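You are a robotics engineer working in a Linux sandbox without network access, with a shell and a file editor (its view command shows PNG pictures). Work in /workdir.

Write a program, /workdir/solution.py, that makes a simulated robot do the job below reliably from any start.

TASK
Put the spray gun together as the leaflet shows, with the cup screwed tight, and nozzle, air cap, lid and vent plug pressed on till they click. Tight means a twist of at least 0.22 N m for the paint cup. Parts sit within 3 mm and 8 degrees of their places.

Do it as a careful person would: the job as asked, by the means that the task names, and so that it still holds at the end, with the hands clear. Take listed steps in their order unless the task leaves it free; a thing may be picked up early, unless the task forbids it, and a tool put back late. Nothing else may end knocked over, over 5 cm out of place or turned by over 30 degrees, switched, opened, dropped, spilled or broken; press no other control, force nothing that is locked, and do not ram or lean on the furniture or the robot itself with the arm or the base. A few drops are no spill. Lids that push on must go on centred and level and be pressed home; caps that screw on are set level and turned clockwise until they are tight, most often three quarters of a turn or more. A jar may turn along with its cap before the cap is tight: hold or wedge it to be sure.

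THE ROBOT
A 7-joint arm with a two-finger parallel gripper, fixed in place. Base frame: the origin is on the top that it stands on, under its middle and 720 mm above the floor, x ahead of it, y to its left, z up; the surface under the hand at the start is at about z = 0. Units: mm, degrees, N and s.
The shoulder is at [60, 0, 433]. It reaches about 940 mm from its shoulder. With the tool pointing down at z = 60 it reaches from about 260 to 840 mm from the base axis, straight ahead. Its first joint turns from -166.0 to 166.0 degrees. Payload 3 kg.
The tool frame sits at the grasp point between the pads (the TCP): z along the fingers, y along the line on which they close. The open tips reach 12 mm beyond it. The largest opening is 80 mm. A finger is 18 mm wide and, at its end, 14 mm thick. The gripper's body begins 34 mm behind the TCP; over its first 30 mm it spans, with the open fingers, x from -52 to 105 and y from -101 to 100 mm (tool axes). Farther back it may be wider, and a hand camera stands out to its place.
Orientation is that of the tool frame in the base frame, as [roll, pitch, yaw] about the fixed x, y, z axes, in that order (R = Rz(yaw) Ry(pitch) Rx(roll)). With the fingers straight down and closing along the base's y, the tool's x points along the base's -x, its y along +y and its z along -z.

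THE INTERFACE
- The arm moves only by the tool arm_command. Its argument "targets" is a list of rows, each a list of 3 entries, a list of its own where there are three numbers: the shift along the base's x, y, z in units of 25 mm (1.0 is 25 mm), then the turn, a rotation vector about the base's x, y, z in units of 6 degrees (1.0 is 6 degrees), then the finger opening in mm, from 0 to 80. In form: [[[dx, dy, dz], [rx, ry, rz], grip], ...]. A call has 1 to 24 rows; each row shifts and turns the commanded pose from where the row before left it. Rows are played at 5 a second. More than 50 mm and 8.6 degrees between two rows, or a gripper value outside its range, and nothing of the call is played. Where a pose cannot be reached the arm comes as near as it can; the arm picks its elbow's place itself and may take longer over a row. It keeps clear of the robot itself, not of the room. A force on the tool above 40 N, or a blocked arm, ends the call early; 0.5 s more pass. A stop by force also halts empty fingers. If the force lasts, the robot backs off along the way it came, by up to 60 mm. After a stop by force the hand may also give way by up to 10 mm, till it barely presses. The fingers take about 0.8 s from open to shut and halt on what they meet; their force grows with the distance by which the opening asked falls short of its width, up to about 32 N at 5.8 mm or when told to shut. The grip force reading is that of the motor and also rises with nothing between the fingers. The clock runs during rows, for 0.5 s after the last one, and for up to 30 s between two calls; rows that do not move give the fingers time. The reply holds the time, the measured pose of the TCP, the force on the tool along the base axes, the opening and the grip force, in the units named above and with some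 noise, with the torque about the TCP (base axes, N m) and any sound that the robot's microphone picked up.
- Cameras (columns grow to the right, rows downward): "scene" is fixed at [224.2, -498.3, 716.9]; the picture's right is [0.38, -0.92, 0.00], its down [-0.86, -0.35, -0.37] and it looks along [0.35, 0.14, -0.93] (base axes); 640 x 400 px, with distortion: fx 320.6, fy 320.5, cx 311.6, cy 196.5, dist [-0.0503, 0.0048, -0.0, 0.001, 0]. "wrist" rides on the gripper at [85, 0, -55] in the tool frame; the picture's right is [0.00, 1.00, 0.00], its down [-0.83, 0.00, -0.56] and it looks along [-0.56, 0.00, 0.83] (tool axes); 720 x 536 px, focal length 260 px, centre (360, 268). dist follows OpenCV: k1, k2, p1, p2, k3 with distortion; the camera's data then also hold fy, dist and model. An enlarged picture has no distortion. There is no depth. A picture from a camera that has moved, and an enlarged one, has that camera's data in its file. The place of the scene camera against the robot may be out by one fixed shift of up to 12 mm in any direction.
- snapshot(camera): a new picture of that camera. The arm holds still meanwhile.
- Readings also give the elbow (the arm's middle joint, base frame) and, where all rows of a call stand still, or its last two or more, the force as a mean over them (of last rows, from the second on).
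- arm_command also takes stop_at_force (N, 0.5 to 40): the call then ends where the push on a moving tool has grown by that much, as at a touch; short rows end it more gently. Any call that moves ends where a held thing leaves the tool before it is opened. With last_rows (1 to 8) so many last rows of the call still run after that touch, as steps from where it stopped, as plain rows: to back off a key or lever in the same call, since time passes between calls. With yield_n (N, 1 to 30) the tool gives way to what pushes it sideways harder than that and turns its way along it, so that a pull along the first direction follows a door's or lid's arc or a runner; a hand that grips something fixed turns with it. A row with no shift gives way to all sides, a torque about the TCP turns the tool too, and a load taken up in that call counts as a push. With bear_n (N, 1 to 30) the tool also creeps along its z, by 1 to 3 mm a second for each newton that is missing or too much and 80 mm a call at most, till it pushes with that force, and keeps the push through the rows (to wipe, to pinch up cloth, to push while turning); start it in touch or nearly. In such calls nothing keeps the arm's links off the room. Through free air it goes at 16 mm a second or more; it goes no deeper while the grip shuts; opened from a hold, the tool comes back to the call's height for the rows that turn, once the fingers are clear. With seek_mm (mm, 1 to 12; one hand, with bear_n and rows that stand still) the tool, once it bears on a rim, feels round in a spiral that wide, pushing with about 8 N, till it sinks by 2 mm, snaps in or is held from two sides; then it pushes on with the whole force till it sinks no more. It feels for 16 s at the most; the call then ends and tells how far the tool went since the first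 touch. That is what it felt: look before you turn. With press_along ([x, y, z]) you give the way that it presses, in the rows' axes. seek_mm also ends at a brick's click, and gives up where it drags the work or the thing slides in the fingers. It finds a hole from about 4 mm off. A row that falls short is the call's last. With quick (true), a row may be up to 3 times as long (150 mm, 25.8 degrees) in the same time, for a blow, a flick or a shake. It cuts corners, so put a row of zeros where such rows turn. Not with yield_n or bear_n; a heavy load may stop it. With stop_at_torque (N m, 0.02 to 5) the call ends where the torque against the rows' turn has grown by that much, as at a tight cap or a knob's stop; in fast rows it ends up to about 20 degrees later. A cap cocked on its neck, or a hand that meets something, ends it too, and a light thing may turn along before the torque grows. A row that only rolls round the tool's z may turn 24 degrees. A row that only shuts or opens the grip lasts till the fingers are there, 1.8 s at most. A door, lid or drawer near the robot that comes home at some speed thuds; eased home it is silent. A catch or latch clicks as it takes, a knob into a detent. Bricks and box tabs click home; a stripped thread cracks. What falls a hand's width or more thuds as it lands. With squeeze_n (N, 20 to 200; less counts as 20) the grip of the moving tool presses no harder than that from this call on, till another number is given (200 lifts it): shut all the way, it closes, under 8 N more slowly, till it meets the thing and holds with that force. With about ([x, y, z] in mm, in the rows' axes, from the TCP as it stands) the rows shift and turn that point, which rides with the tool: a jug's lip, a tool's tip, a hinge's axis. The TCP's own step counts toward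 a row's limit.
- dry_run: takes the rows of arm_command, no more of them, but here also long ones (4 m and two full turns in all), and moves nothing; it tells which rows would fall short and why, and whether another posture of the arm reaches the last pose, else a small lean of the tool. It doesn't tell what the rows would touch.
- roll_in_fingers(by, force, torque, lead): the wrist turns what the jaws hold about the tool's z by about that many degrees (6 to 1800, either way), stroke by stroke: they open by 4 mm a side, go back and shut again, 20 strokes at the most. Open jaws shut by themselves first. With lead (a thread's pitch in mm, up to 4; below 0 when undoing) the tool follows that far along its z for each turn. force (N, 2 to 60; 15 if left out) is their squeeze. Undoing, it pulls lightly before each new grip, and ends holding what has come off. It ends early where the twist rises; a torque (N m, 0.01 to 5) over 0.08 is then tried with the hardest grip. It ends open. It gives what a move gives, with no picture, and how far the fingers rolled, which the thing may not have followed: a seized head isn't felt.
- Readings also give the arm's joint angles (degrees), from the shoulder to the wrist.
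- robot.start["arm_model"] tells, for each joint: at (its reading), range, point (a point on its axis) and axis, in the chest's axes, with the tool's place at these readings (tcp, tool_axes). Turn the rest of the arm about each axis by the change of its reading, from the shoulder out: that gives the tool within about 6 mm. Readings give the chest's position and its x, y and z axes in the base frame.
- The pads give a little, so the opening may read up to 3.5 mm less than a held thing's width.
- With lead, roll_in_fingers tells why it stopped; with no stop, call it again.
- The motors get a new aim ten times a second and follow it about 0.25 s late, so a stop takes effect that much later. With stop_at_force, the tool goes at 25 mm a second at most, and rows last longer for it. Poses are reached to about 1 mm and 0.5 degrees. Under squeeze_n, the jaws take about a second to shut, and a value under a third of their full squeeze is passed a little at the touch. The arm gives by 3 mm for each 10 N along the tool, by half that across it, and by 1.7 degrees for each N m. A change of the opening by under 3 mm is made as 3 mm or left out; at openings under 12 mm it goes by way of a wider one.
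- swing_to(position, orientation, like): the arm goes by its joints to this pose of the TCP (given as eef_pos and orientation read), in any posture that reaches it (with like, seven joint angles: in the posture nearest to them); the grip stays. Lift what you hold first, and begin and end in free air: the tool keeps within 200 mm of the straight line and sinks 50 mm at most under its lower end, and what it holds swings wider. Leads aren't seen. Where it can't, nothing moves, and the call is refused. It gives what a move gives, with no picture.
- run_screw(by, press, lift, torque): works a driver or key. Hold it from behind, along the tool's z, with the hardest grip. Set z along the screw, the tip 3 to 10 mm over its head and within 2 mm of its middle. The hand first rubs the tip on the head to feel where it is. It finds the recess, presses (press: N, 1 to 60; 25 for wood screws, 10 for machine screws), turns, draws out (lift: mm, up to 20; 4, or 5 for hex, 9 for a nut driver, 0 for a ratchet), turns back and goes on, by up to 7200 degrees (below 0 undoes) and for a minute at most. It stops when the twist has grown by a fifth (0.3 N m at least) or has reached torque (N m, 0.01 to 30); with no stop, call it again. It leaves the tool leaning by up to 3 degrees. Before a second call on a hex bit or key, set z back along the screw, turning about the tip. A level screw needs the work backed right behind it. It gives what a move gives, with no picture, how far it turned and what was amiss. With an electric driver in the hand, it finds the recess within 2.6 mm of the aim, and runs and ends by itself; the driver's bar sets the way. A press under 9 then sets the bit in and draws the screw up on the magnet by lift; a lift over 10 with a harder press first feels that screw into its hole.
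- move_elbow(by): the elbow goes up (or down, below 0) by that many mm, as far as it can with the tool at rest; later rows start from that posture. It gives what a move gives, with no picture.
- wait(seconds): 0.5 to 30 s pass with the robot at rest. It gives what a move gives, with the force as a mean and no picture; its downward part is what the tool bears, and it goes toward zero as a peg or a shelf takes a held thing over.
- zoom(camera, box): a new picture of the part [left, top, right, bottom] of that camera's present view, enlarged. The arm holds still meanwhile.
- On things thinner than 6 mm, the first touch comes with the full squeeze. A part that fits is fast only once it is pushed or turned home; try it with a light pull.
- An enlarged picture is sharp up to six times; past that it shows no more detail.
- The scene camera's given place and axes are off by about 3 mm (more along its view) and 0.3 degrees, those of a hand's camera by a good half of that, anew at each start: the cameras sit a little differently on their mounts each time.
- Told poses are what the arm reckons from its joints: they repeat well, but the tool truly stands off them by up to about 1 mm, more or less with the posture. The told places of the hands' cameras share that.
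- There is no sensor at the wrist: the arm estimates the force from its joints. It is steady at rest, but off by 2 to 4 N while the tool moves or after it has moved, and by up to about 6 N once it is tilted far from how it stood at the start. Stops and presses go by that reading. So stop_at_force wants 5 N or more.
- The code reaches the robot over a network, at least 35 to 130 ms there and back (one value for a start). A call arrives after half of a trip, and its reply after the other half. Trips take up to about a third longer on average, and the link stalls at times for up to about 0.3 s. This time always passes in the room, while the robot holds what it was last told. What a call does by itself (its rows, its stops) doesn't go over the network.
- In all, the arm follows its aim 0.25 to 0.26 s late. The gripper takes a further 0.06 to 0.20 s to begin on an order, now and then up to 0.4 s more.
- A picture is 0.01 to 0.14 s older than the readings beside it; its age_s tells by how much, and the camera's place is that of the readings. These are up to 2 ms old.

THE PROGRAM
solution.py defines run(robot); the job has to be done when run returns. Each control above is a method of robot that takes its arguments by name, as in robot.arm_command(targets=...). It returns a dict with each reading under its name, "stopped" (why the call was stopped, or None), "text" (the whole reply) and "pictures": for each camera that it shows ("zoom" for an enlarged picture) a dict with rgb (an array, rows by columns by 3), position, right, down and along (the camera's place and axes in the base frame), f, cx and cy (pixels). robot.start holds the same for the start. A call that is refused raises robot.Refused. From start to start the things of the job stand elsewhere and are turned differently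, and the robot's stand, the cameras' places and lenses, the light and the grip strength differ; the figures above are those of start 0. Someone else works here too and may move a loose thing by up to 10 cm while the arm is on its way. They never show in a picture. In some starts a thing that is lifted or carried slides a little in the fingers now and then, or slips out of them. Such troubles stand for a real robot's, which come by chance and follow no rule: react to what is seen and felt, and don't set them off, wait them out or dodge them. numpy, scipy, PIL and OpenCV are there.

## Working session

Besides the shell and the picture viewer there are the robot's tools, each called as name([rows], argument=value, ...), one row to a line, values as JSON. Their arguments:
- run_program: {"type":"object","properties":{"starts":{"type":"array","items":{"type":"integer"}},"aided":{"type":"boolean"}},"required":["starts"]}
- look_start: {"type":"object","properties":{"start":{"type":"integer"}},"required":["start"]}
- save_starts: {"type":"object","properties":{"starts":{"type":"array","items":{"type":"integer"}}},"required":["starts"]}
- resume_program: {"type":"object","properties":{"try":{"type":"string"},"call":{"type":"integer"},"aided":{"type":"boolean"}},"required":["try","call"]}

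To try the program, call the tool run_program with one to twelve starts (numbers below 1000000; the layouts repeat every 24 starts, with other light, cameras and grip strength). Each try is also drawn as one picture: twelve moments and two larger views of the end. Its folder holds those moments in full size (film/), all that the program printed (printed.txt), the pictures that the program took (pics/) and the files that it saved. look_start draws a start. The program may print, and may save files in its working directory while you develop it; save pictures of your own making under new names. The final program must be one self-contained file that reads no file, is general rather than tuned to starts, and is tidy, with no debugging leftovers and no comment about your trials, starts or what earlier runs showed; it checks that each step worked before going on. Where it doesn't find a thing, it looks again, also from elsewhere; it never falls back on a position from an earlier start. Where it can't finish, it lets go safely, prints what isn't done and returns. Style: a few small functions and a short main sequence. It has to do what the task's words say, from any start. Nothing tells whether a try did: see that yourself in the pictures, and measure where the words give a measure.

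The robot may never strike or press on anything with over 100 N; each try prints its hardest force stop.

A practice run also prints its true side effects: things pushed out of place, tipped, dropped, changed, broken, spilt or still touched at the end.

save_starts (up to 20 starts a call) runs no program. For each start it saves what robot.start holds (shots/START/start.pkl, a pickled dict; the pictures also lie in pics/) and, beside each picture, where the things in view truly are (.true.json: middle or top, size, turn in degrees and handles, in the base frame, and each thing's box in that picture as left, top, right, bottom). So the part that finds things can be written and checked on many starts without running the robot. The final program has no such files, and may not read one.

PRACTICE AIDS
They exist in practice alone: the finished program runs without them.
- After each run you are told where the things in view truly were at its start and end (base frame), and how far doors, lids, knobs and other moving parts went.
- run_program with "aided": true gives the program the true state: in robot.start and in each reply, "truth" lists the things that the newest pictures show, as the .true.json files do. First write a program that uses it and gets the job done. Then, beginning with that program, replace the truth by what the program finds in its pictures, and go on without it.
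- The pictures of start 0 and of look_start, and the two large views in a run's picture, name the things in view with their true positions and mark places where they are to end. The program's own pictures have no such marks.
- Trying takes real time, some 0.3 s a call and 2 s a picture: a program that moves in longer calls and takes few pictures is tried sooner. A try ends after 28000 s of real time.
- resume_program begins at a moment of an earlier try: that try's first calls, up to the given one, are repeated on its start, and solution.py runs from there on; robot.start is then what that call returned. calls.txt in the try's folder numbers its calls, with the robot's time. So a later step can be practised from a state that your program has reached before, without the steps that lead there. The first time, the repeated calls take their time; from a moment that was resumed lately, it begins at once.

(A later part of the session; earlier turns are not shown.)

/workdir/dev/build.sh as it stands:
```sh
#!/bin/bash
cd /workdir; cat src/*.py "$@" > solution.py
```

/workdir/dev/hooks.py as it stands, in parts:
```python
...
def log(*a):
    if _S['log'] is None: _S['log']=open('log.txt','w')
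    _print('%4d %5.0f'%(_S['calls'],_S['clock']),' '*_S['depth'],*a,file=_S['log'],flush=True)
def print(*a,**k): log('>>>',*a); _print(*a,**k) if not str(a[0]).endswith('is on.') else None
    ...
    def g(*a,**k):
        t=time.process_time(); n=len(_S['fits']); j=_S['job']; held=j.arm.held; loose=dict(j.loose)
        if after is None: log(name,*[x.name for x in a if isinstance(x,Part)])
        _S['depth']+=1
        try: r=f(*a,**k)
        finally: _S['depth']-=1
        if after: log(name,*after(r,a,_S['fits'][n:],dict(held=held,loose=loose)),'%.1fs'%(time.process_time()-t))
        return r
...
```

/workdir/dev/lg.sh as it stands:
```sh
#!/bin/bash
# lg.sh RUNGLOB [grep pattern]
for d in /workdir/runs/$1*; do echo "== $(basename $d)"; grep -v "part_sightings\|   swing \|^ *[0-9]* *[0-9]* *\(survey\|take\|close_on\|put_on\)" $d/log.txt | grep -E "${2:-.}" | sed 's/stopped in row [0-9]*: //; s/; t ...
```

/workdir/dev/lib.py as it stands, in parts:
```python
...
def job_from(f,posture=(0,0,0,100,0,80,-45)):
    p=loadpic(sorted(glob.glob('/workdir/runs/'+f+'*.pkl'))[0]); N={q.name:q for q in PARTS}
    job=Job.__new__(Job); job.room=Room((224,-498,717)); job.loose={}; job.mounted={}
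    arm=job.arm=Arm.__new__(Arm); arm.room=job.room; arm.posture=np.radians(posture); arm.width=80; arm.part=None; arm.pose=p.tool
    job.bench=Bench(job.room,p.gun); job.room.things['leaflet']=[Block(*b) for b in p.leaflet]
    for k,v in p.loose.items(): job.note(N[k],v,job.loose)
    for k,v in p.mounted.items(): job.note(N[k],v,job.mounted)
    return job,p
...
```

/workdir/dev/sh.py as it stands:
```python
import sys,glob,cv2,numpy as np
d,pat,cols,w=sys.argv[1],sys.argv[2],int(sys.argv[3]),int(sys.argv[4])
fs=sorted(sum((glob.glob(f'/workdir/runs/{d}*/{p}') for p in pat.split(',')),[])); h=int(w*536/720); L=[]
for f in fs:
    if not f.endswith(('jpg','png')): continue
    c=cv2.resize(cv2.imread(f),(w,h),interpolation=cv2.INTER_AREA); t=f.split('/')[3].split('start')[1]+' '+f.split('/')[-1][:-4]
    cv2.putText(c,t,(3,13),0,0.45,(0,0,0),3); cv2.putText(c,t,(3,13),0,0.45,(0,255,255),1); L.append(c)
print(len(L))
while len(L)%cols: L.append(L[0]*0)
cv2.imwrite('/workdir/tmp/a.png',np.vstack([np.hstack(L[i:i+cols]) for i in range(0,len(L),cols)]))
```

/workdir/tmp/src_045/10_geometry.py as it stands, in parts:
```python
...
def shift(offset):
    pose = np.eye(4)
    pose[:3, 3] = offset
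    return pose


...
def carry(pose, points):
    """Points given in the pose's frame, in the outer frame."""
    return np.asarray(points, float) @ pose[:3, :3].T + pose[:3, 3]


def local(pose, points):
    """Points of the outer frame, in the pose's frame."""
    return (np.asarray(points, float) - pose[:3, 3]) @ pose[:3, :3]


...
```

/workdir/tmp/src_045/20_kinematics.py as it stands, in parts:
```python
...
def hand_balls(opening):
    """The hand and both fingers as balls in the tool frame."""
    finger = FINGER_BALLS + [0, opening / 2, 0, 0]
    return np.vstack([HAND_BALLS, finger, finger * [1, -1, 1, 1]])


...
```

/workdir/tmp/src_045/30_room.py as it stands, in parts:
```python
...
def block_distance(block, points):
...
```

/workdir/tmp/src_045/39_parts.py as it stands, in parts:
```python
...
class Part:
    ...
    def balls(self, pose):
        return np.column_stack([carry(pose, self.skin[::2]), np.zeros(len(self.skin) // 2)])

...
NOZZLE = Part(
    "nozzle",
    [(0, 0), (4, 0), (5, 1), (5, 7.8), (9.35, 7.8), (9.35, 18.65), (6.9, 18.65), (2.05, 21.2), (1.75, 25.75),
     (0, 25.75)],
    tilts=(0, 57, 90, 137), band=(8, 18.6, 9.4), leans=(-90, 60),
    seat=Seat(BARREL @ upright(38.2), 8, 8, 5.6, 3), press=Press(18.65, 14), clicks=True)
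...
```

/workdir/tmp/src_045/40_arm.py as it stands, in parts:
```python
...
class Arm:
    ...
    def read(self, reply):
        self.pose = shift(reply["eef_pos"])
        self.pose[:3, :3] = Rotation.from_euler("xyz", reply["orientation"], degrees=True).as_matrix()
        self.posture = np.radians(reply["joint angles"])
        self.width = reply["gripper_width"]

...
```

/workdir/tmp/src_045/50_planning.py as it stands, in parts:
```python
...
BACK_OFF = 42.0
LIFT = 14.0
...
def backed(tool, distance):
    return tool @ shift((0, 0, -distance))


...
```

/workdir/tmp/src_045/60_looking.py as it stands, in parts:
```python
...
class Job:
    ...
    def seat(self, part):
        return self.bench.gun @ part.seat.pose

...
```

```bash
cd /workdir; dev/lg.sh 046_start124 "" 230 | sed -n '/seal is on/,$p' | head -24; dev/lg.sh 046_start121 "" 230 | grep -B12 -A6 "fingers met"; python3 dev/sh.py 046_start124 'v04[4-9]*.jpg,v05[0-2]*.jpg' 3 480; cat src/20_kinematics.py
```

```text
 346 398 >>> The seal is on.
 346 398 choose_taking cup direct c3.7 lean 67 tilt 30 open 12 held [38.33 0. 24.49] at [-315. -255. 25.] 3.3s
 350 407 best_sighting v044_closecup 0.8s
 350 407 look_before_taking True [-1.64 0.51 -0.01 -0.36 0.03 -0.31] 0.71 0.73 err [-1.13 -1.11 0.66] v045_precup 3.1s
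 367 422 REFUSED [21. 73. -19. 61.2 -16.5 38. -51.9] [849.9 78. 83. ] {}
 368 422 >>> Trouble with the cup: it is not in the fingers.
 368 422 get_clear
 374 432 best_sighting v046_closecup 1.0s
 374 432 identify v047_survey [] 3.4s
 377 435 best_sighting v048_closecup 0.9s
 377 435 push_clear cup
 377 435 >>> Trouble with the cup: there is no way to take it or to push it.
 377 435 get_clear
 380 467 best_sighting v049_closecup 1.0s
 380 467 push_clear cup
 380 467 >>> Trouble with the cup: there is no way to take it or to push it.
 380 467 get_clear
 383 499 best_sighting v050_closecup 0.8s
 383 499 push_clear cup
 383 499 >>> Trouble with the cup: there is no way to take it or to push it.
 383 499 get_clear
 386 530 best_sighting v051_closecup 0.9s
 386 530 push_clear cup
 386 530 >>> Trouble with the cup: there is no way to take it or to push it.
 613 736 look_at_seat [1.46 -0.49 -0.51] 0.72 v076_seatlid 1.0s
 613 736 >>> AIM lid [-1.72 -1.11]
 629 749 . {'stop_at_force': 15} at [1.4 1.1 238.3] F [1.5 1.9 0.1] w 55.1 FSTOP ['heard: snap']
 631 750 look_at_seat [1.26 -0.42 -0.53] 0.78 v077_seatlid 1.0s
 631 750 look_on_gun [-0.14 0.05 0.76] 0.78 col 0.92 HELD tilt 0.2 [1.75 0.6 -0.05] v078_onlid 2.4s
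 631 750 feel_in True 2.6s
 637 757 look_at_seat [1.24 -0.45 -0.48] 0.80 0.8s
 637 757 look_on_gun [-0.12 0.05 0.55] 0.83 col 0.84 tilt 0.2 [1.75 0.6 -0.05] v079_onlid 1.2s
 637 757 >>> The lid is on.
 637 757 choose_taking vent plug direct c6.1 lean 60 tilt 30 open 5 held [12.79 0. 16.36] at [-166. 52. 8.] 1.7s
 641 764 best_sighting v080_closeventplug 0.5s
 641 764 look_before_taking True [1.58 0.84 0.01 -0.07 -0.2 -2.23] 0.86 0.86 err [-0.35 0.44 -0.06] v081_preventplug 2.3s
 657 776 >>> Trouble with the vent plug: the fingers met something.
 657 776 get_clear
 660 778 choose_taking vent plug MOVE c4.8 lean 67 tilt 22 open 14 held [15.07 0. 14.86] at [-167. 53. 8.] 6.6s
 665 792 best_sighting v082_closeventplug 0.5s
 665 792 look_before_taking True [0.03 -0.26 0. -0.02 -0.06 0.11] 0.85 0.85 err [-0.32 0.2 -0.05] v083_preventplug 2.3s
 683 806 look_in_hand True [2.46 0.02 0.99 -0.14 -0.8 0.33] 0.83 0.84 w 14.4 err [-0.4 0.64 -0.43] v084_handventplug 0.9s
 683 806 lay_down
9
# ---------------------------------------------------------------- the arm's kinematics and shape

SHOULDER = np.array([60.0, 0.0, 433.0])
UPPER_ARM = np.array([82.5, 0.0, 316.0])
FOREARM = np.array([-82.5, 0.0, 384.0])
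WRIST_TO_TCP = np.array([-88.0, 0.0, 207.0])
JOINT_AXES = (2, 1, 2, 1, 2, 1, 2)
JOINT_RANGE = np.radians([[-164, 164], [-99, 99], [-164, 164], [6, 174], [-164, 164], [-33, 179], [-209, 119]])

# Balls (x, y, z, radius) that fill each link, in that link's frame.
LINK_BALLS = [np.array(balls, float) for balls in (
    [(0, 0, -190, 60), (0, 0, -130, 58), (0, -30, -60, 58), (0, -70, 0, 58), (0, 0, 0, 58)],
    [(0, 70, 0, 58), (0, 35, 60, 58), (0, 0, 120, 58), (0, 0, 180, 58)],
    [(0, 0, 235, 58), (45, 30, 280, 55), (82, 55, 316, 55)],
    [(0, 0, 0, 55), (0, -55, 0, 55), (-40, -30, 40, 55), (-82, 0, 75, 58), (-82, 0, 120, 58)],
    [(0, 0, -230, 58), (0, 35, -190, 50), (0, 70, -150, 40), (0, 85, -110, 36), (0, 90, -70, 36),
     (0, 85, -30, 42), (0, 80, 0, 50), (0, 35, 0, 52)],
    [(0, 0, 0, 54), (-45, 0, 0, 52), (-52, 0, -38, 48), (-90, 0, -45, 52), (-88, 0, -10, 50), (-88, 0, 25, 50)])]
HAND_BALLS = np.vstack([
    grid([-16, 0, 16], np.linspace(-96, 96, 15), [-39], [8]),
    grid([0], np.linspace(-80, 80, 7), [-58, -84], [27]),
    grid([-47], [-14, 0, 14], [-50], [8]), grid([-40], [-8, 8], [-58, -72], [17]),
    grid([91], [-7, 7], [-62], [20]),
    [(65, 0, -78, 11), (45, 0, -86, 11), (0, 0, -135, 54), (0, -55, -127, 30), (0, -78, -122, 24), (0, 70, -118, 16),
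     (0, 92, -105, 16)]])
FINGER_BALLS = np.vstack([
    grid([-4.5, 0, 4.5], [0, 7, 14], [12], [0]), grid([-9, 9], np.linspace(0, 14, 4), [12, 6, 0, -7], [0]),
    grid([-3, 3], [7], [5, -3], [6]), grid([-4, 4], [15], [-14], [7]), grid([-4, 4], [20], [-26], [8])])


def twist(frames, axis, angle):
    """Rotation matrices, turned about one of their own axes."""
    i, j = (axis + 1) % 3, (axis + 2) % 3
    cos, sin = np.cos(angle)[:, None], np.sin(angle)[:, None]
    out = frames.copy()
    out[..., i] = cos * frames[..., i] + sin * frames[..., j]
    out[..., j] = cos * frames[..., j] - sin * frames[..., i]
    return out


def link_frames(postures):
    """Axes and origins of the seven links for an array of postures; the last is the tool."""
    axes, frames = [], np.tile(np.eye(3), (len(postures), 1, 1))
    for axis, angle in zip(JOINT_AXES, postures.T):
        frames = twist(frames, axis, angle)
        axes.append(frames)
    shoulder = np.tile(SHOULDER, (len(postures), 1))
    elbow = shoulder + axes[2] @ UPPER_ARM
    wrist = elbow + axes[3] @ FOREARM
    return axes, [shoulder, shoulder, shoulder, elbow, wrist, wrist, wrist + axes[5] @ WRIST_TO_TCP]


def postures_for(pose):
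    """The postures that reach a tool pose, sampled over the last joint."""
    q7 = np.radians(np.arange(-205.0, 118.0, 4.0))
    sixth = twist(np.tile(pose[:3, :3], (len(q7), 1, 1)), 2, -q7)
    reach = pose[:3, 3] - sixth @ WRIST_TO_TCP - SHOULDER
    a, b = norm(UPPER_ARM), norm(FOREARM)
    seen = np.einsum("nij,ni->nj", sixth, reach)
    with np.errstate(invalid="ignore"):
        q4 = np.radians(angle_between(UPPER_ARM, FOREARM)) + np.arccos((norm(reach) ** 2 - a * a - b * b) / (2 * a * b))
        across = UPPER_ARM[0] * np.cos(q4) - UPPER_ARM[2] * np.sin(q4) + FOREARM[0]
        along = UPPER_ARM[0] * np.sin(q4) + UPPER_ARM[2] * np.cos(q4) + FOREARM[2]
        roll = np.arcsin(-seen[:, 1] / across)
    found = []
    for q5 in (roll, np.pi - roll):
        q6 = np.arctan2(across * np.cos(q5), along) - np.arctan2(seen[:, 0], seen[:, 2])
        third = twist(twist(twist(sixth, 1, -q6), 2, -q5), 1, -q4)
        for side in (1, -1):
            q1 = np.arctan2(side * third[:, 1, 2], side * third[:, 0, 2])
            q2 = side * np.arccos(np.clip(third[:, 2, 2], -1, 1))
            q3 = np.arctan2(side * third[:, 2, 1], -side * third[:, 2, 0])
            found.append(np.column_stack([q1, q2, q3, q4, q5, q6, q7]))
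    found = np.vstack(found)
    middle = JOINT_RANGE.mean(1)
    found = (found[np.isfinite(found).all(1)] - middle + np.pi) % (2 * np.pi) - np.pi + middle
    return found[joint_room(found) > 0]


def joint_room(postures):
    """How far the nearest joint limit is, in degrees."""
    return np.degrees(np.minimum(postures - JOINT_RANGE[:, 0], JOINT_RANGE[:, 1] - postures).min(-1))


def follow(postures, pose):
    """Move the postures as little as possible to a tool pose nearby; tells which of them got there."""
    for _ in range(6):
        axes, origins = link_frames(postures)
        hinges = [frames[:, :, axis] for frames, axis in zip(axes, JOINT_AXES)]
        jacobian = np.stack([np.hstack([np.cross(hinge, origins[6] - origin), 200 * hinge])
                             for hinge, origin in zip(hinges, origins)], -1)
        turn = Rotation.from_matrix(pose[:3, :3] @ axes[6].transpose(0, 2, 1)).as_rotvec()
        error = np.hstack([pose[:3, 3] - origins[6], 200 * turn])
        normal = jacobian @ jacobian.transpose(0, 2, 1) + 30 * np.eye(6)
        step = (jacobian.transpose(0, 2, 1) @ np.linalg.solve(normal, error[..., None]))[..., 0]
        postures = postures + step / np.maximum(1, np.abs(step).max(1, keepdims=True) / 0.3)
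    return postures, norm(error) < 1.0


def hand_balls(opening):
    """The hand and both fingers as balls in the tool frame."""
    finger = FINGER_BALLS + [0, opening / 2, 0, 0]
    return np.vstack([HAND_BALLS, finger, finger * [1, -1, 1, 1]])


def link_balls(postures, tool_balls):
    """For each link, the centres (postures, balls, 3) and the radii of its balls."""
    return [(np.einsum("nij,kj->nki", frames, balls[:, :3]) + origin[:, None], balls[:, 3])
            for frames, origin, balls in zip(*link_frames(postures), LINK_BALLS + [tool_balls])]


def link_margin(postures):
    """The room to leave round the links: more with the wrist bent back, where a swing may end in another posture."""
    return 8 + 24 * np.clip(-np.degrees(postures[:, 5]) / 8, 0, 1)


def strain(postures):
    """A cost that favours postures with the elbow up, a straight wrist and room at the limits."""
    room = np.degrees(np.minimum(postures - JOINT_RANGE[:, 0], JOINT_RANGE[:, 1] - postures))
    cramped = (np.maximum(0, 1 - room / [25, 15, 25, 12, 25, 20, 25]) ** 2).sum(1)
    stretched = np.maximum(0, 1 - (np.degrees(postures[:, 3]) - 27) / 25) ** 2
    return 3 * cramped + 3 * stretched + 0.25 * postures[:, 2] ** 2 + 0.2 * postures[:, 4] ** 2
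```

View /workdir/tmp/a.png

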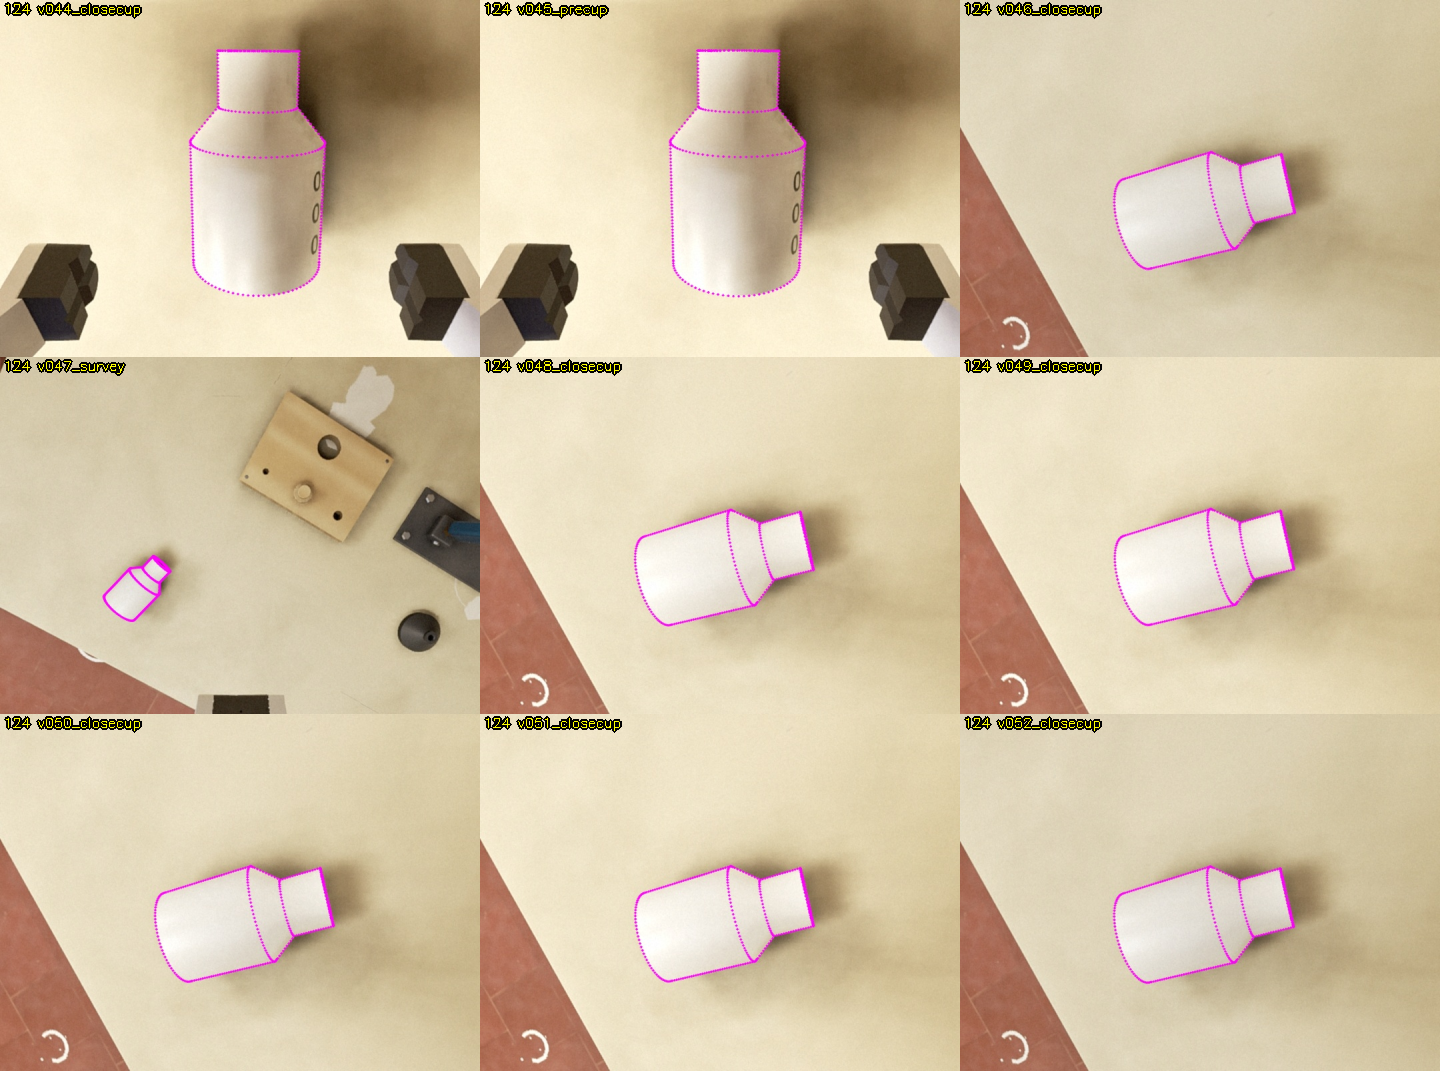

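```bash
cd /workdir; cat > dev/an.py <<'EOF'
# anomalies of ordinary runs: an.py RUNGLOB
import sys,glob,re
for pat in sys.argv[1:]:
  for d in sorted(glob.glob('/workdir/runs/'+pat+'*')):
    try: L=open(d+'/log.txt').read().splitlines()
    except: continue
    out=[]; cur=[]; presses=0
    for l in L:
        n=l.split()[0]
        if 'feel_in False' in l: cur.append('feelF@'+n)
        if 'press_home' in l:
            presses+=1
            if presses>1 or 'False' in l: cur.append('press%d%s@%s'%(presses,'F' if 'False' in l else '',n))
        if 'look_in_hand False' in l: cur.append('handF@'+n)
        if 'look_before_taking False' in l: cur.append('preF@'+n)
        if 'look_on_gun None' in l: cur.append('onNone@'+n)
        if ' lay_down' in l: cur.append('lay')
        if ' push_clear' in l: cur.append('push')
        if 'passed its limit' in l and 'snap' not in l: cur.append('limit@'+n)
        if 'thud' in l: cur.append('thud')
        m=re.search(r'look_on_gun \[\s*(\S+)\s+(\S+)\s+(\S+)\s*\].*tilt (\S+)',l)
        if m and float(m.group(4))>8: cur.append('tilt%s@%s'%(m.group(4),n))
        m=re.search(r'>>> Trouble with the .*?: (.*)',l)
        if m: cur.append('!'+m.group(1)[:26]+'@'+n)
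        m=re.search(r'>>> (The (.*) is on|Stopped)',l)
        if m:
            if cur: out.append('%s[%s]'%(m.group(2) or 'STOP',' '.join(cur)[:300]))
            cur=[]; presses=0
    print(d.split('/')[-1][9:],' '.join(out))
EOF
python3 dev/an.py 045 046; dev/build.sh dev/hooks.py
```

```text
159 cup[handF@341 lay]
160 
161 vent plug[handF@541 lay]
162 cup[handF@354 lay]
163 vent plug[push handF@583 lay !it is not in the fingers.@586 lay]
164 vent plug[handF@534 lay tilt14.4@601]
165 cup[handF@355 lay] vent plug[handF@615 lay]
166 
167 cup[preF@347]
168 seal[tilt18.6@276 tilt18.8@283 limit@305 tilt33.6@315 !a move was stopped: stoppe@331 tilt29.7@338 tilt29.2@340 press2@369 onNone@372 !it is not on the gun.@372 onNone@374 tilt17.7@376 tilt17.0@378 tilt17.0@380 tilt22.0@383 !it did not go home.@391 lay tilt12.1@461 feelF@461 tilt14.4@485 feelF@485 preF@5] sieve[!it is not in the fingers.@663] vent plug[lay tilt11.2@896 limit@912]
169 vent plug[tilt10.3@565 limit@589]
170 vent plug[lay tilt13.5@605]
120 lid[feelF@497] vent plug[lay]
121 air cap[!it is not in the fingers.@156] seal[!it is not in the fingers.@306 onNone@310] lid[!it is not in the fingers.@564] vent plug[!the fingers met something.@657 lay tilt9.7@757]
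122 
123 vent plug[tilt10.1@593]
124 STOP[!it is not in the fingers.@368 push !there is no way to take it@377 push !there is no way to take it@380 push !there is no way to take it@383 push !there is no way to take it@386 push !there is no way to take it@389 push !there is no way to take it@392 push !there is no way to take it@395 push !ther]
125 lid[feelF@527] vent plug[tilt11.8@616 limit@636]
126 vent plug[lay]
168 lid[tilt8.7@483] vent plug[lay]
```

run_program(starts=[171,172,173,174,175,176,177,178,179,180,181,182])

```text
start 171: the program ran to its end; ended at 678 s after 604 calls; force stops 0; side effects: none; picture: runs/047_start171/film.png
truly, at the start (base frame, mm): paint strainer middle [405.0, 463.0, 19.0], turned -1.0 degrees; cup seal middle [228.0, 262.0, 21.0], turned -2.0 degrees; cup sieve middle [641.0, 137.0, 16.0], turned 41.0 degrees; fluid nozzle middle [663.0, 277.0, 28.0], turned 90.0 degrees; air cap middle [740.0, 278.0, 35.0], turned 180.0 degrees; paint cup middle [368.0, 138.0, 24.0], turned -164.0 degrees; cup lid middle [493.0, 409.0, 18.0], turned -134.0 degrees; vent plug middle [212.0, 414.0, 8.0], turned -109.0 degrees; spray gun leaflet middle [359.0, 620.0, 133.0], turned 0.0 degrees
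truly, at the end (base frame, mm): air cap middle [506.0, 298.0, 125.0], turned 90.0 degrees; paint cup middle [450.0, 298.0, 192.0], turned -76.0 degrees; cup lid middle [450.0, 298.0, 243.0], turned -129.0 degrees; vent plug middle [450.0, 298.0, 263.0], turned -74.0 degrees

start 172: the program ran to its end; ended at 710 s after 643 calls; force stops 0; side effects: none; picture: runs/047_start172/film.png
truly, at the start (base frame, mm): paint strainer middle [873.0, -251.0, 19.0], turned -112.0 degrees; cup seal middle [777.0, -171.0, 21.0], turned 176.0 degrees; cup sieve middle [325.0, -265.0, 16.0], turned 149.0 degrees; fluid nozzle middle [337.0, -177.0, 28.0], turned -90.0 degrees; air cap middle [261.0, -178.0, 35.0], turned 0.0 degrees; paint cup middle [865.0, 58.0, 24.0], turned -95.0 degrees; cup lid middle [573.0, -68.0, 18.0], turned -37.0 degrees; vent plug middle [580.0, -264.0, 8.0], turned 64.0 degrees; spray gun leaflet middle [550.0, -489.0, 133.0], turned 177.0 degrees
truly, at the end (base frame, mm): cup seal middle [550.0, -198.0, 149.0], turned -178.0 degrees; air cap middle [495.0, -198.0, 125.0], turned -90.0 degrees; paint cup middle [550.0, -198.0, 192.0], turned -105.0 degrees; cup lid middle [550.0, -198.0, 243.0], turned -42.0 degrees; vent plug middle [550.0, -198.0, 263.0], turned -135.0 degrees

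start 173: the program ran to its end; ended at 747 s after 663 calls; force stops 0; side effects: none; picture: runs/047_start173/film.png
truly, at the start (base frame, mm): paint strainer middle [362.0, 204.0, 19.0], turned 109.0 degrees; cup seal middle [299.0, 45.0, 29.0], turned -45.0 degrees; cup sieve middle [438.0, -160.0, 16.0], turned -112.0 degrees; fluid nozzle middle [665.0, -273.0, 28.0], turned 45.0 degrees; air cap middle [720.0, -326.0, 35.0], turned 135.0 degrees; paint cup middle [460.0, 147.0, 24.0], turned -150.0 degrees; cup lid middle [644.0, -110.0, 18.0], turned 179.0 degrees; vent plug middle [500.0, 53.0, 8.0], turned -30.0 degrees
truly, at the end (base frame, mm): cup seal middle [530.0, -108.0, 149.0], turned -72.0 degrees; air cap middle [568.0, -147.0, 125.0], turned 45.0 degrees; paint cup middle [529.0, -107.0, 192.0], turned -139.0 degrees; cup lid middle [529.0, -107.0, 243.0], turned 179.0 degrees; vent plug middle [529.0, -107.0, 263.0], turned -24.0 degrees; spray gun leaflet middle [772.0, 76.0, 133.0], turned -49.0 degrees
Trouble with the vent plug: it is not in the fingers.

start 174: the program ran to its end; ended at 775 s after 655 calls; force stops 0; side effects: none; picture: runs/047_start174/film.png
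truly, at the start (base frame, mm): paint strainer middle [575.0, 101.0, 19.0], turned -13.0 degrees; cup seal middle [345.0, 115.0, 21.0], turned 50.0 degrees; cup sieve middle [517.0, 486.0, 16.0], turned 105.0 degrees; fluid nozzle middle [626.0, 453.0, 28.0], turned 135.0 degrees; air cap middle [680.0, 508.0, 35.0], turned -135.0 degrees; paint cup middle [383.0, 434.0, 24.0], turned -14.0 degrees; cup lid middle [620.0, 612.0, 18.0], turned -145.0 degrees; vent plug middle [342.0, 190.0, 8.0], turned 61.0 degrees
truly, at the end (base frame, mm): cup seal middle [462.0, 317.0, 149.0], turned 38.0 degrees; air cap middle [500.0, 356.0, 125.0], turned -45.0 degrees; paint cup middle [461.0, 317.0, 192.0], turned -25.0 degrees; cup lid middle [461.0, 317.0, 243.0], turned 170.0 degrees; vent plug middle [461.0, 317.0, 263.0], turned 23.0 degrees

start 175: the program ran to its end; ended at 736 s after 656 calls; force stops 0; side effects: none; picture: runs/047_start175/film.png
truly, at the start (base frame, mm): paint strainer middle [406.0, 562.0, 19.0], turned 10.0 degrees; cup seal middle [242.0, 798.0, 25.0], turned -95.0 degrees; cup sieve middle [162.0, 563.0, 16.0], turned -102.0 degrees; fluid nozzle middle [277.0, 337.0, 28.0], turned 0.0 degrees; air cap middle [278.0, 260.0, 35.0], turned 90.0 degrees; paint cup middle [205.0, 453.0, 24.0], turned -161.0 degrees; cup lid middle [362.0, 151.0, 18.0], turned 158.0 degrees; vent plug middle [343.0, 709.0, 8.0], turned 172.0 degrees
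truly, at the end (base frame, mm): air cap middle [298.0, 494.0, 125.0], turned 180.0 degrees; paint cup middle [298.0, 550.0, 192.0], turned -57.0 degrees; cup lid middle [298.0, 550.0, 243.0], turned 168.0 degrees; vent plug middle [298.0, 550.0, 263.0], turned -68.0 degrees
Trouble with the sieve: it is not in the fingers.

start 176: the program ran to its end; ended at 860 s after 742 calls; force stops 0; side effects: none; picture: runs/047_start176/film.png
truly, at the start (base frame, mm): paint strainer middle [-1.0, 602.0, 19.0], turned -168.0 degrees; cup seal middle [-45.0, 299.0, 29.0], turned 45.0 degrees; cup sieve middle [221.0, 481.0, 16.0], turned 163.0 degrees; fluid nozzle middle [272.0, 665.0, 28.0], turned 135.0 degrees; air cap middle [326.0, 720.0, 35.0], turned -135.0 degrees; paint cup middle [-96.0, 489.0, 24.0], turned 79.0 degrees; cup lid middle [316.0, 530.0, 18.0], turned -73.0 degrees; vent plug middle [-166.0, 370.0, 8.0], turned -150.0 degrees
truly, at the end (base frame, mm): cup seal middle [107.0, 530.0, 149.0], turned 49.0 degrees; fluid nozzle middle [292.0, 767.0, 9.0], turned 18.0 degrees; air cap middle [146.0, 568.0, 125.0], turned 135.0 degrees; paint cup middle [107.0, 529.0, 192.0], turned 58.0 degrees; cup lid middle [107.0, 529.0, 243.0], turned -73.0 degrees; vent plug middle [107.0, 529.0, 263.0], turned -46.0 degrees; spray gun leaflet middle [-105.0, 737.0, 133.0], turned 42.0 degrees
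Trouble with the air cap: it is not in the fingers.
Trouble with the air cap: it is not in the fingers.

start 177: the program ran to its end; ended at 777 s after 658 calls; force stops 0; side effects: none; picture: runs/047_start177/film.png
truly, at the start (base frame, mm): paint strainer middle [373.0, 461.0, 19.0], turned -107.0 degrees; cup seal middle [243.0, 775.0, 21.0], turned -80.0 degrees; cup sieve middle [297.0, 420.0, 16.0], turned -98.0 degrees; fluid nozzle middle [278.0, 337.0, 28.0], turned 0.0 degrees; air cap middle [278.0, 260.0, 35.0], turned 90.0 degrees; paint cup middle [410.0, 591.0, 24.0], turned 75.0 degrees; cup lid middle [134.0, 542.0, 18.0], turned 105.0 degrees; vent plug middle [283.0, 713.0, 8.0], turned -146.0 degrees; spray gun leaflet middle [575.0, 585.0, 133.0], turned -95.0 degrees
truly, at the end (base frame, mm): cup seal middle [299.0, 550.0, 149.0], turned -83.0 degrees; air cap middle [298.0, 494.0, 125.0], turned 180.0 degrees; paint cup middle [298.0, 550.0, 192.0], turned -65.0 degrees; cup lid middle [298.0, 550.0, 243.0], turned 105.0 degrees; vent plug middle [298.0, 550.0, 263.0], turned -148.0 degrees

start 178: the program ran to its end; ended at 872 s after 765 calls; force stops 0; side effects: none; picture: runs/047_start178/film.png
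truly, at the start (base frame, mm): paint strainer middle [444.0, -173.0, 19.0], turned -111.0 degrees; cup seal middle [759.0, -253.0, 21.0], turned -158.0 degrees; cup sieve middle [127.0, -485.0, 16.0], turned 135.0 degrees; fluid nozzle middle [237.0, -277.0, 28.0], turned -90.0 degrees; air cap middle [161.0, -278.0, 35.0], turned 0.0 degrees; paint cup middle [592.0, -180.0, 24.0], turned 111.0 degrees; cup lid middle [85.0, -349.0, 18.0], turned -15.0 degrees; vent plug middle [529.0, -372.0, 8.0], turned 29.0 degrees
truly, at the end (base frame, mm): cup seal middle [451.0, -298.0, 149.0], turned -156.0 degrees; air cap middle [395.0, -298.0, 125.0], turned 90.0 degrees; paint cup middle [450.0, -298.0, 192.0], turned -158.0 degrees; cup lid middle [450.0, -298.0, 243.0], turned 7.0 degrees; vent plug middle [450.0, -298.0, 263.0], turned 13.0 degrees; spray gun leaflet middle [491.0, -528.0, 133.0], turned 175.0 degrees
Trouble with the sieve: it is not in the fingers.

start 179: the program ran to its end; ended at 821 s after 736 calls; force stops 0; side effects: none; picture: runs/047_start179/film.png
truly, at the start (base frame, mm): paint strainer middle [213.0, 352.0, 19.0], turned 55.0 degrees; cup seal middle [92.0, 230.0, 21.0], turned 20.0 degrees; cup sieve middle [806.0, 177.0, 16.0], turned -65.0 degrees; fluid nozzle middle [613.0, 227.0, 28.0], turned 90.0 degrees; air cap middle [690.0, 228.0, 35.0], turned 180.0 degrees; paint cup middle [370.0, 374.0, 24.0], turned 171.0 degrees; cup lid middle [630.0, 328.0, 18.0], turned 62.0 degrees; vent plug middle [277.0, 248.0, 13.0], turned 162.0 degrees
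truly, at the end (base frame, mm): cup seal middle [401.0, 249.0, 149.0], turned 60.0 degrees; air cap middle [456.0, 248.0, 125.0], turned -90.0 degrees; paint cup middle [400.0, 248.0, 192.0], turned -75.0 degrees; cup lid middle [400.0, 248.0, 243.0], turned 63.0 degrees; vent plug middle [400.0, 248.0, 263.0], turned 69.0 degrees
Trouble with the seal: it is not in the fingers.

start 180: the program ran to its end; ended at 721 s after 593 calls; force stops 0; side effects: none; picture: runs/047_start180/film.png
truly, at the start (base frame, mm): paint strainer middle [709.0, 519.0, 19.0], turned -112.0 degrees; cup seal middle [652.0, 375.0, 21.0], turned -125.0 degrees; cup sieve middle [273.0, 204.0, 16.0], turned 164.0 degrees; fluid nozzle middle [364.0, 42.0, 28.0], turned -45.0 degrees; air cap middle [310.0, -12.0, 35.0], turned 45.0 degrees; paint cup middle [591.0, 106.0, 24.0], turned 57.0 degrees; cup lid middle [337.0, 271.0, 18.0], turned 56.0 degrees; vent plug middle [767.0, 305.0, 8.0], turned 70.0 degrees
truly, at the end (base frame, mm): cup seal middle [529.0, 179.0, 149.0], turned -124.0 degrees; air cap middle [490.0, 139.0, 125.0], turned 131.0 degrees; paint cup middle [529.0, 178.0, 192.0], turned -30.0 degrees; cup lid middle [529.0, 178.0, 243.0], turned 55.0 degrees; vent plug middle [529.0, 178.0, 263.0], turned 99.0 degrees; spray gun leaflet middle [807.0, 73.0, 133.0], turned -136.0 degrees

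start 181: the program ran to its end; ended at 803 s after 658 calls; force stops 0; side effects: none; picture: runs/047_start181/film.png
truly, at the start (base frame, mm): paint strainer middle [342.0, -109.0, 19.0], turned -67.0 degrees; cup seal middle [309.0, 87.0, 29.0], turned 45.0 degrees; cup sieve middle [490.0, 412.0, 16.0], turned 178.0 degrees; fluid nozzle middle [626.0, 453.0, 28.0], turned 135.0 degrees; air cap middle [680.0, 508.0, 35.0], turned -135.0 degrees; paint cup middle [488.0, 162.0, 24.0], turned -24.0 degrees; cup lid middle [742.0, 343.0, 18.0], turned 52.0 degrees; vent plug middle [352.0, 350.0, 8.0], turned 9.0 degrees; spray gun leaflet middle [217.0, 483.0, 133.0], turned 38.0 degrees
truly, at the end (base frame, mm): air cap middle [500.0, 356.0, 125.0], turned -45.0 degrees; paint cup middle [461.0, 317.0, 192.0], turned -32.0 degrees; cup lid middle [461.0, 317.0, 243.0], turned 46.0 degrees; vent plug middle [461.0, 317.0, 263.0], turned -22.0 degrees

start 182: the program ran to its end; ended at 727 s after 660 calls; force stops 0; side effects: none; picture: runs/047_start182/film.png
truly, at the start (base frame, mm): paint strainer middle [486.0, 323.0, 19.0], turned -111.0 degrees; cup seal middle [182.0, 74.0, 21.0], turned 47.0 degrees; cup sieve middle [438.0, 171.0, 16.0], turned 49.0 degrees; fluid nozzle middle [556.0, 453.0, 28.0], turned 135.0 degrees; air cap middle [609.0, 507.0, 35.0], turned -135.0 degrees; paint cup middle [212.0, 288.0, 24.0], turned 98.0 degrees; cup lid middle [433.0, 523.0, 18.0], turned -128.0 degrees; vent plug middle [368.0, 214.0, 8.0], turned -122.0 degrees; spray gun leaflet middle [131.0, 494.0, 133.0], turned 49.0 degrees
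truly, at the end (base frame, mm): cup seal middle [391.0, 317.0, 149.0], turned 52.0 degrees; air cap middle [430.0, 356.0, 125.0], turned 136.0 degrees; paint cup middle [390.0, 317.0, 192.0], turned -24.0 degrees; cup lid middle [390.0, 317.0, 243.0], turned -123.0 degrees; vent plug middle [390.0, 317.0, 263.0], turned -41.0 degrees; spray gun leaflet middle [131.0, 494.0, 133.0], turned 49.0 degrees
```

```bash
cd /workdir; python3 dev/an.py 047; dev/lg.sh 047_start176 "" 220 | sed -n '8,/air cap is on/p'
```

```text
171 
172 vent plug[tilt12.5@622]
173 vent plug[!it is not in the fingers.@578]
174 vent plug[lay]
175 sieve[!it is not in the fingers.@431]
176 air cap[!it is not in the fingers.@145 onNone@149 !it is not in the fingers.@188 onNone@192 lay]
177 cup[handF@350 lay] vent plug[lay]
178 sieve[!it is not in the fingers.@461] vent plug[push handF@655 lay]
179 seal[!it is not in the fingers.@260] cup[lay] vent plug[lay]
180 
181 vent plug[lay]
182 vent plug[handF@552 lay]
 25 26 with_horns None 0.3s
 25 26 identify v003_survey ['nozzle', 'air cap', 'strainer', 'sieve', 'lid'] 6.0s
 29 38 with_horns None 0.3s
 29 38 with_horns None 0.3s
 29 38 with_horns None 0.3s
 32 46 best_sighting v004_closenozzle 0.6s
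 32 46 identify v005_survey ['strainer'] 6.3s
 35 50 identify v006_survey ['strainer'] 0.1s
 38 53 identify v007_survey [] 0.3s
 38 53 choose_taking nozzle direct c2.0 lean -90 tilt 1 open 12 held [-14.23 0. 7.2 ] at [213. -19. 28.] 2.2s
 41 63 best_sighting v008_closenozzle 0.6s
 41 63 look_before_taking True [-0.05 -0.27 0.01 -0.6 0.6 -0.42] 0.77 0.79 v009_prenozzle 2.2s
 65 81 look_in_hand True [-0.36 0.58 -0.52 -0.11 -1.9 0.35] 0.71 0.72 w 17.4 v010_handnozzle 1.0s
 68 85 carry 9 top 132 [71. 38. 7. 114. -11. 28. -138.] off [0. -0. -0. 0. 1. -0. -0.]
 72 87 look_in_hand True [0.53 -0.14 -0.33 0.1 0.01 -0.07] 0.70 0.72 w 17.4 v011_handnozzle 1.0s
 74 89 look_at_seat [-0.04 0.12 0.72] 0.75 v012_seatnozzle 0.3s
 86 97 . {'stop_at_force': 8} at [56.94 0.67 132. ] F [0.35 1.06 0.2 ] w 17.4 FSTOP []
 88 100 . {'stop_at_force': 15} at [55.24 0.52 132. ] F [1.13 0.15 0.5 ] w 17.4 FSTOP []
 90 101 look_at_seat [-0.02 0.1 0.45] 0.78 v013_seatnozzle 0.3s
 90 101 look_on_gun [0.01 -0. 3.65] 0.65 col 0.70 HELD tilt 0.4 v014_onnozzle 0.8s
 90 101 feel_in True 0.9s
 96 106 look_at_seat [-0.02 0.26 0.24] 0.72 0.2s
 96 106 look_on_gun [0.12 -0.13 4.08] 0.67 col 0.68 tilt 1.5 v015_onnozzle 0.8s
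 112 119 . {'stop_at_force': 7} at [69.81 0.31 128.3 ] F [1.34 0.78 0. ] w 14.3 FSTOP []
 114 123 . {'stop_at_force': 24} at [66.13 -0.27 128.1 ] F [2.68 1.43 -1.1 ] w 14.3 FSTOP ['heard: snap']
 116 127 . {'stop_at_force': 27} at [66.06 0.08 128.1 ] F [2.33 0.36 -1. ] w 14.3 FSTOP []
 121 131 press_home True heard: snap 0.3s
 123 131 look_at_seat [-0.05 -0.11 0.75] 0.74 0.2s
 123 131 look_on_gun [0.05 -0.02 0.41] 0.62 col 0.71 tilt 0.4 v016_onnozzle 0.8s
 123 131 >>> The nozzle is on.
 123 131 choose_taking air cap direct c0.3 lean -90 tilt 0 open 12 held [-12.5 -0. 3.2] at [288. -18. 35.] 1.3s
 126 137 best_sighting v017_closeaircap 0.4s
 126 137 with_horns ('by 2', 'level 2.0') 0.3s
 126 137 look_before_taking True [1.22 0.31 -0.01 1.32 1.51 0.42] 0.80 0.81 v018_preaircap 2.5s
 142 151 with_horns ('by 0', 'level 0.1') 0.3s
 142 151 look_in_hand True [0.96 0.62 -0.77 -0. -0.23 0.07] 0.81 0.82 w 33.2 v019_handaircap 1.4s
 144 151 REFUSED [73.9 44.6 3. 104.5 -5. 30.6 -144.6] [204.1 621.6 106.8] {}
 145 151 >>> Trouble with the air cap: it is not in the fingers.
 145 151 get_clear
 149 160 look_at_seat [-0.14 -0.14 0.25] 0.68 0.3s
 149 160 with_horns None 0.3s
 149 160 look_on_gun None 0.35 col 0.00 tilt -1.0 v020_onaircap 1.3s
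 152 164 with_horns None 0.2s
 152 164 with_horns None 0.2s
 152 164 with_horns None 0.2s
 156 170 with_horns None 0.2s
 156 170 with_horns None 0.2s
 156 170 with_horns None 0.2s
 156 170 best_sighting v021_closeaircap 1.7s
 156 170 identify v022_survey [] 3.6s
 156 170 choose_taking air cap direct c4.4 lean -67 tilt 23 open 12 held [-19.63 0. 8.08] at [49. -41. 17.] 0.2s
 160 177 with_horns None 0.3s
 160 177 best_sighting v023_closeaircap 0.7s
 160 177 with_horns ('by 57', 'level -57.0') 0.3s
 160 177 look_before_taking True [-0.59 -0.96 0.07 -43.12 -37.28 0.16] 0.82 0.83 v024_preaircap 1.8s
 160 177 choose_taking air cap direct c5.1 lean -68 tilt 23 open 12 held [-19.63 -0. 8.08] at [48. -41. 17.] 0.8s
 163 181 with_horns None 0.3s
 163 181 best_sighting v025_closeaircap 0.6s
 163 181 with_horns ('by 0', 'level -57.0') 0.3s
 163 181 look_before_taking True [-0.04 -0.09 0.03 -0.02 0.02 -0.07] 0.83 0.83 v026_preaircap 1.7s
 185 198 . {} at [67.25 -42.06 70.8 ] F [-1.07 1.34 -1.5 ] w 33.6 ['heard: pop']
 187 198 with_horns ('by 0', 'level -57.2') 0.3s
 187 198 look_in_hand True [2.07 0.43 -1.99 0.45 -0.45 1.11] 0.80 0.81 w 33.6 v027_handaircap 1.2s
 187 198 SWING with part
 187 198 REFUSED [40.1 30.4 8.3 119.1 1.1 41.8 -140.5] [413.5 413.5 157.7] {'position': array([412.69, 414.35, 157.52]), 'like': array([38.72, 30.56, 9.73, 119.08, -0.16, 41.87, -139.54]), 'orientation': array([176.45, 1
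 188 198 >>> Trouble with the air cap: it is not in the fingers.
 188 198 get_clear
 192 207 look_at_seat [-0.08 -0.05 0.27] 0.66 0.3s
 192 207 with_horns None 0.3s
 192 207 look_on_gun None 0.30 col 0.00 tilt -1.0 v028_onaircap 1.3s
 195 212 with_horns None 0.3s
 195 212 with_horns None 0.3s
 195 212 with_horns None 0.3s
 195 212 identify v029_survey ['air cap'] 1.5s
 198 216 with_horns None 0.2s
 198 216 with_horns None 0.2s
 198 216 with_horns None 0.2s
 201 221 best_sighting v030_closeaircap 0.6s
 201 221 identify v031_survey [] 2.6s
 201 221 choose_taking air cap MOVE c1.5 lean -120 tilt 23 open 12 held [-10.83 0. -3.05] at [142. -339. 17.] 6.5s
 204 231 best_sighting v032_closeaircap 0.6s
 204 231 with_horns ('by 3', 'level -0.2') 0.3s
 204 231 look_before_taking True [0.7 -0.45 -0.02 1.74 -0.39 -3.21] 0.87 0.92 v033_preaircap 2.7s
 220 245 with_horns ('by 1', 'level 0.9') 0.3s
 220 245 look_in_hand True [0.1 0.39 0.13 -0.92 1.07 -0.24] 0.79 0.79 w 33.6 v034_handaircap 1.5s
 220 245 lay_down
 223 252 carry 16 top 76 [112. 44. -34. 140. 5. 27. -45.] off [0. -0. -0. 0. -0. -0. -0.]
 234 262 best_sighting v035_closeaircap 0.4s
 234 262 choose_taking air cap direct c0.7 lean -90 tilt 5 open 12 held [-12.5 0. 3.2] at [-39. -241. 17.] 1.6s
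 238 269 best_sighting v036_closeaircap 0.4s
 238 269 with_horns ('by 1', 'level 1.0') 0.2s
 238 269 look_before_taking True [0.17 0.47 0.01 0.29 -0.99 -0.43] 0.81 0.82 v037_preaircap 2.4s
 258 285 with_horns ('by 1', 'level 0.7') 0.2s
 258 285 look_in_hand True [0.81 -0.34 -0.34 0.9 0.18 -0.02] 0.80 0.81 w 33.2 v038_handaircap 1.0s
 261 291 carry 20 top 127 [62. 42. 18. 106. -28. 39. -127.] off [1. -0. -1. 1. 0. -0. -0.]
 265 293 with_horns ('by 2', 'level -2.2') 0.2s
 265 293 look_in_hand True [0.01 1.04 -0.89 -2. -0.15 0.28] 0.79 0.80 w 33.2 v039_handaircap 0.9s
 267 295 look_at_seat [-0.04 0.08 0.69] 0.76 v040_seataircap 0.2s
 281 306 . {'stop_at_force': 8} at [52.05 1.29 127.8 ] F [3.47 -1.33 -0.8 ] w 33.2 FSTOP []
 283 308 . {'stop_at_force': 15} at [51. 0.79 127.6 ] F [3.18 -0.48 -1.3 ] w 33.2 FSTOP ['heard: snap']
 285 309 look_at_seat [-0.04 0.02 0.68] 0.83 v041_seataircap 0.2s
 285 309 with_horns ('by 1', 'level -1.0') 0.2s
 285 309 look_on_gun [0.07 0.04 0.11] 0.76 col 0.21 HELD tilt 0.6 v042_onaircap 0.9s
 285 309 feel_in True 1.0s
 291 315 look_at_seat [-0.07 -0.04 0.7 ] 0.71 0.2s
 291 315 with_horns ('by 3', 'level -3.0') 0.2s
 291 315 look_on_gun [0.19 0.01 0.05] 0.82 col 0.25 tilt 0.5 v043_onaircap 0.5s
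 291 315 >>> The air cap is on.
```

```bash
cd /workdir; export OMP_NUM_THREADS=1 OPENBLAS_NUM_THREADS=1; sed -n '164,188p' runs/047_start176/calls.txt | cut -c1-200; cat > /tmp/t.py <<'EOF'
exec(open('/workdir/dev/lib.py').read())
job,p=job_from('047_start176/v026'); j2,p2=job_from('047_start176/v027')
G=job.bench.gun
print(local(G,p.tool[:3,3]),G[:3,:3].T@p.tool[:3,:3]); print(local(G,p2.tool[:3,3]))
hov=p2.tool; tool=backed(shift(-LIFT*Z)@hov,-BACK_OFF)
noz=job.room.things['nozzle']
def gap(T,balls): 
    C=carry(T,balls[:,:3]); g=np.min([block_distance(b,C)-balls[:,3] for b in noz],0); k=g.argmin(); return g[k].round(1),balls[k],local(T,carry(job.seat(NOZZLE),[(0,0,18),(0,0,25)])).round().tolist()
for d in (42,33,24,16,10,5,0): print('down',d,*gap(backed(tool,d),hand_balls(46)))
for d in (0,7,14,21,28,35,42): print('up',d,*gap(shift(LIFT*Z)@backed(tool,d),hand_balls(33)))
EOF
python3 /tmp/t.py; python3 dev/sh.py 047_start176 'v02[0-9]*.jpg,v041*.jpg' 4 380
```

```text
164 184.0 s arm_command
165 184.1 s dry_run
166 184.2 s dry_run
167 186.0 s arm_command
168 186.2 s dry_run
169 187.6 s arm_command
170 187.6 s dry_run
171 188.4 s arm_command
172 188.5 s dry_run
173 189.3 s arm_command
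174 189.4 s dry_run
175 190.2 s arm_command
176 190.3 s dry_run
177 191.1 s arm_command
178 191.2 s dry_run
179 192.4 s arm_command
180 194.1 s arm_command
181 194.9 s arm_command
182 195.0 s dry_run
183 196.2 s arm_command
184 196.3 s dry_run
185 197.5 s arm_command
186 198.3 s arm_command
187 198.4 s zoom
188 201.7 s swing_to
[ 68.9  -43.02  70.1 ] [[ 0.92 -0.07 -0.39]
 [-0.06 -1.    0.03]
 [-0.39  0.   -0.92]]
[ 67.77 -43.17  70.3 ]
down 42 6.1 [  0.   -53.33 -58.    27.  ] [[-39.0, -42.0, -58.0], [-33.0, -43.0, -61.0]]
down 33 7.7 [  0.   -53.33 -58.    27.  ] [[-39.0, -42.0, -67.0], [-33.0, -43.0, -70.0]]
down 24 6.7 [  0.   -53.33 -84.    27.  ] [[-39.0, -42.0, -76.0], [-33.0, -43.0, -79.0]]
down 16 6.1 [  0.   -53.33 -84.    27.  ] [[-39.0, -42.0, -84.0], [-33.0, -43.0, -87.0]]
down 10 6.9 [  0.   -53.33 -84.    27.  ] [[-39.0, -42.0, -90.0], [-33.0, -43.0, -93.0]]
down 5 8.4 [  0.   -53.33 -84.    27.  ] [[-39.0, -42.0, -95.0], [-33.0, -43.0, -98.0]]
down 0 6.5 [   0.    0. -135.   54.] [[-39.0, -42.0, -100.0], [-33.0, -43.0, -103.0]]
up 0 1.4 [  0.   -53.33 -84.    27.  ] [[-34.0, -42.0, -87.0], [-28.0, -43.0, -90.0]]
up 7 1.1 [  0.   -53.33 -84.    27.  ] [[-34.0, -42.0, -80.0], [-28.0, -43.0, -83.0]]
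up 14 2.4 [  0.   -53.33 -84.    27.  ] [[-34.0, -42.0, -73.0], [-28.0, -43.0, -76.0]]
up 21 2.6 [  0.   -53.33 -58.    27.  ] [[-34.0, -42.0, -66.0], [-28.0, -43.0, -69.0]]
up 28 1.1 [  0.   -53.33 -58.    27.  ] [[-34.0, -42.0, -59.0], [-28.0, -43.0, -62.0]]
up 35 1.3 [  0.   -53.33 -58.    27.  ] [[-34.0, -42.0, -52.0], [-28.0, -43.0, -55.0]]
up 42 3.0 [  0.   -53.33 -58.    27.  ] [[-34.0, -42.0, -45.0], [-28.0, -43.0, -48.0]]
11
```

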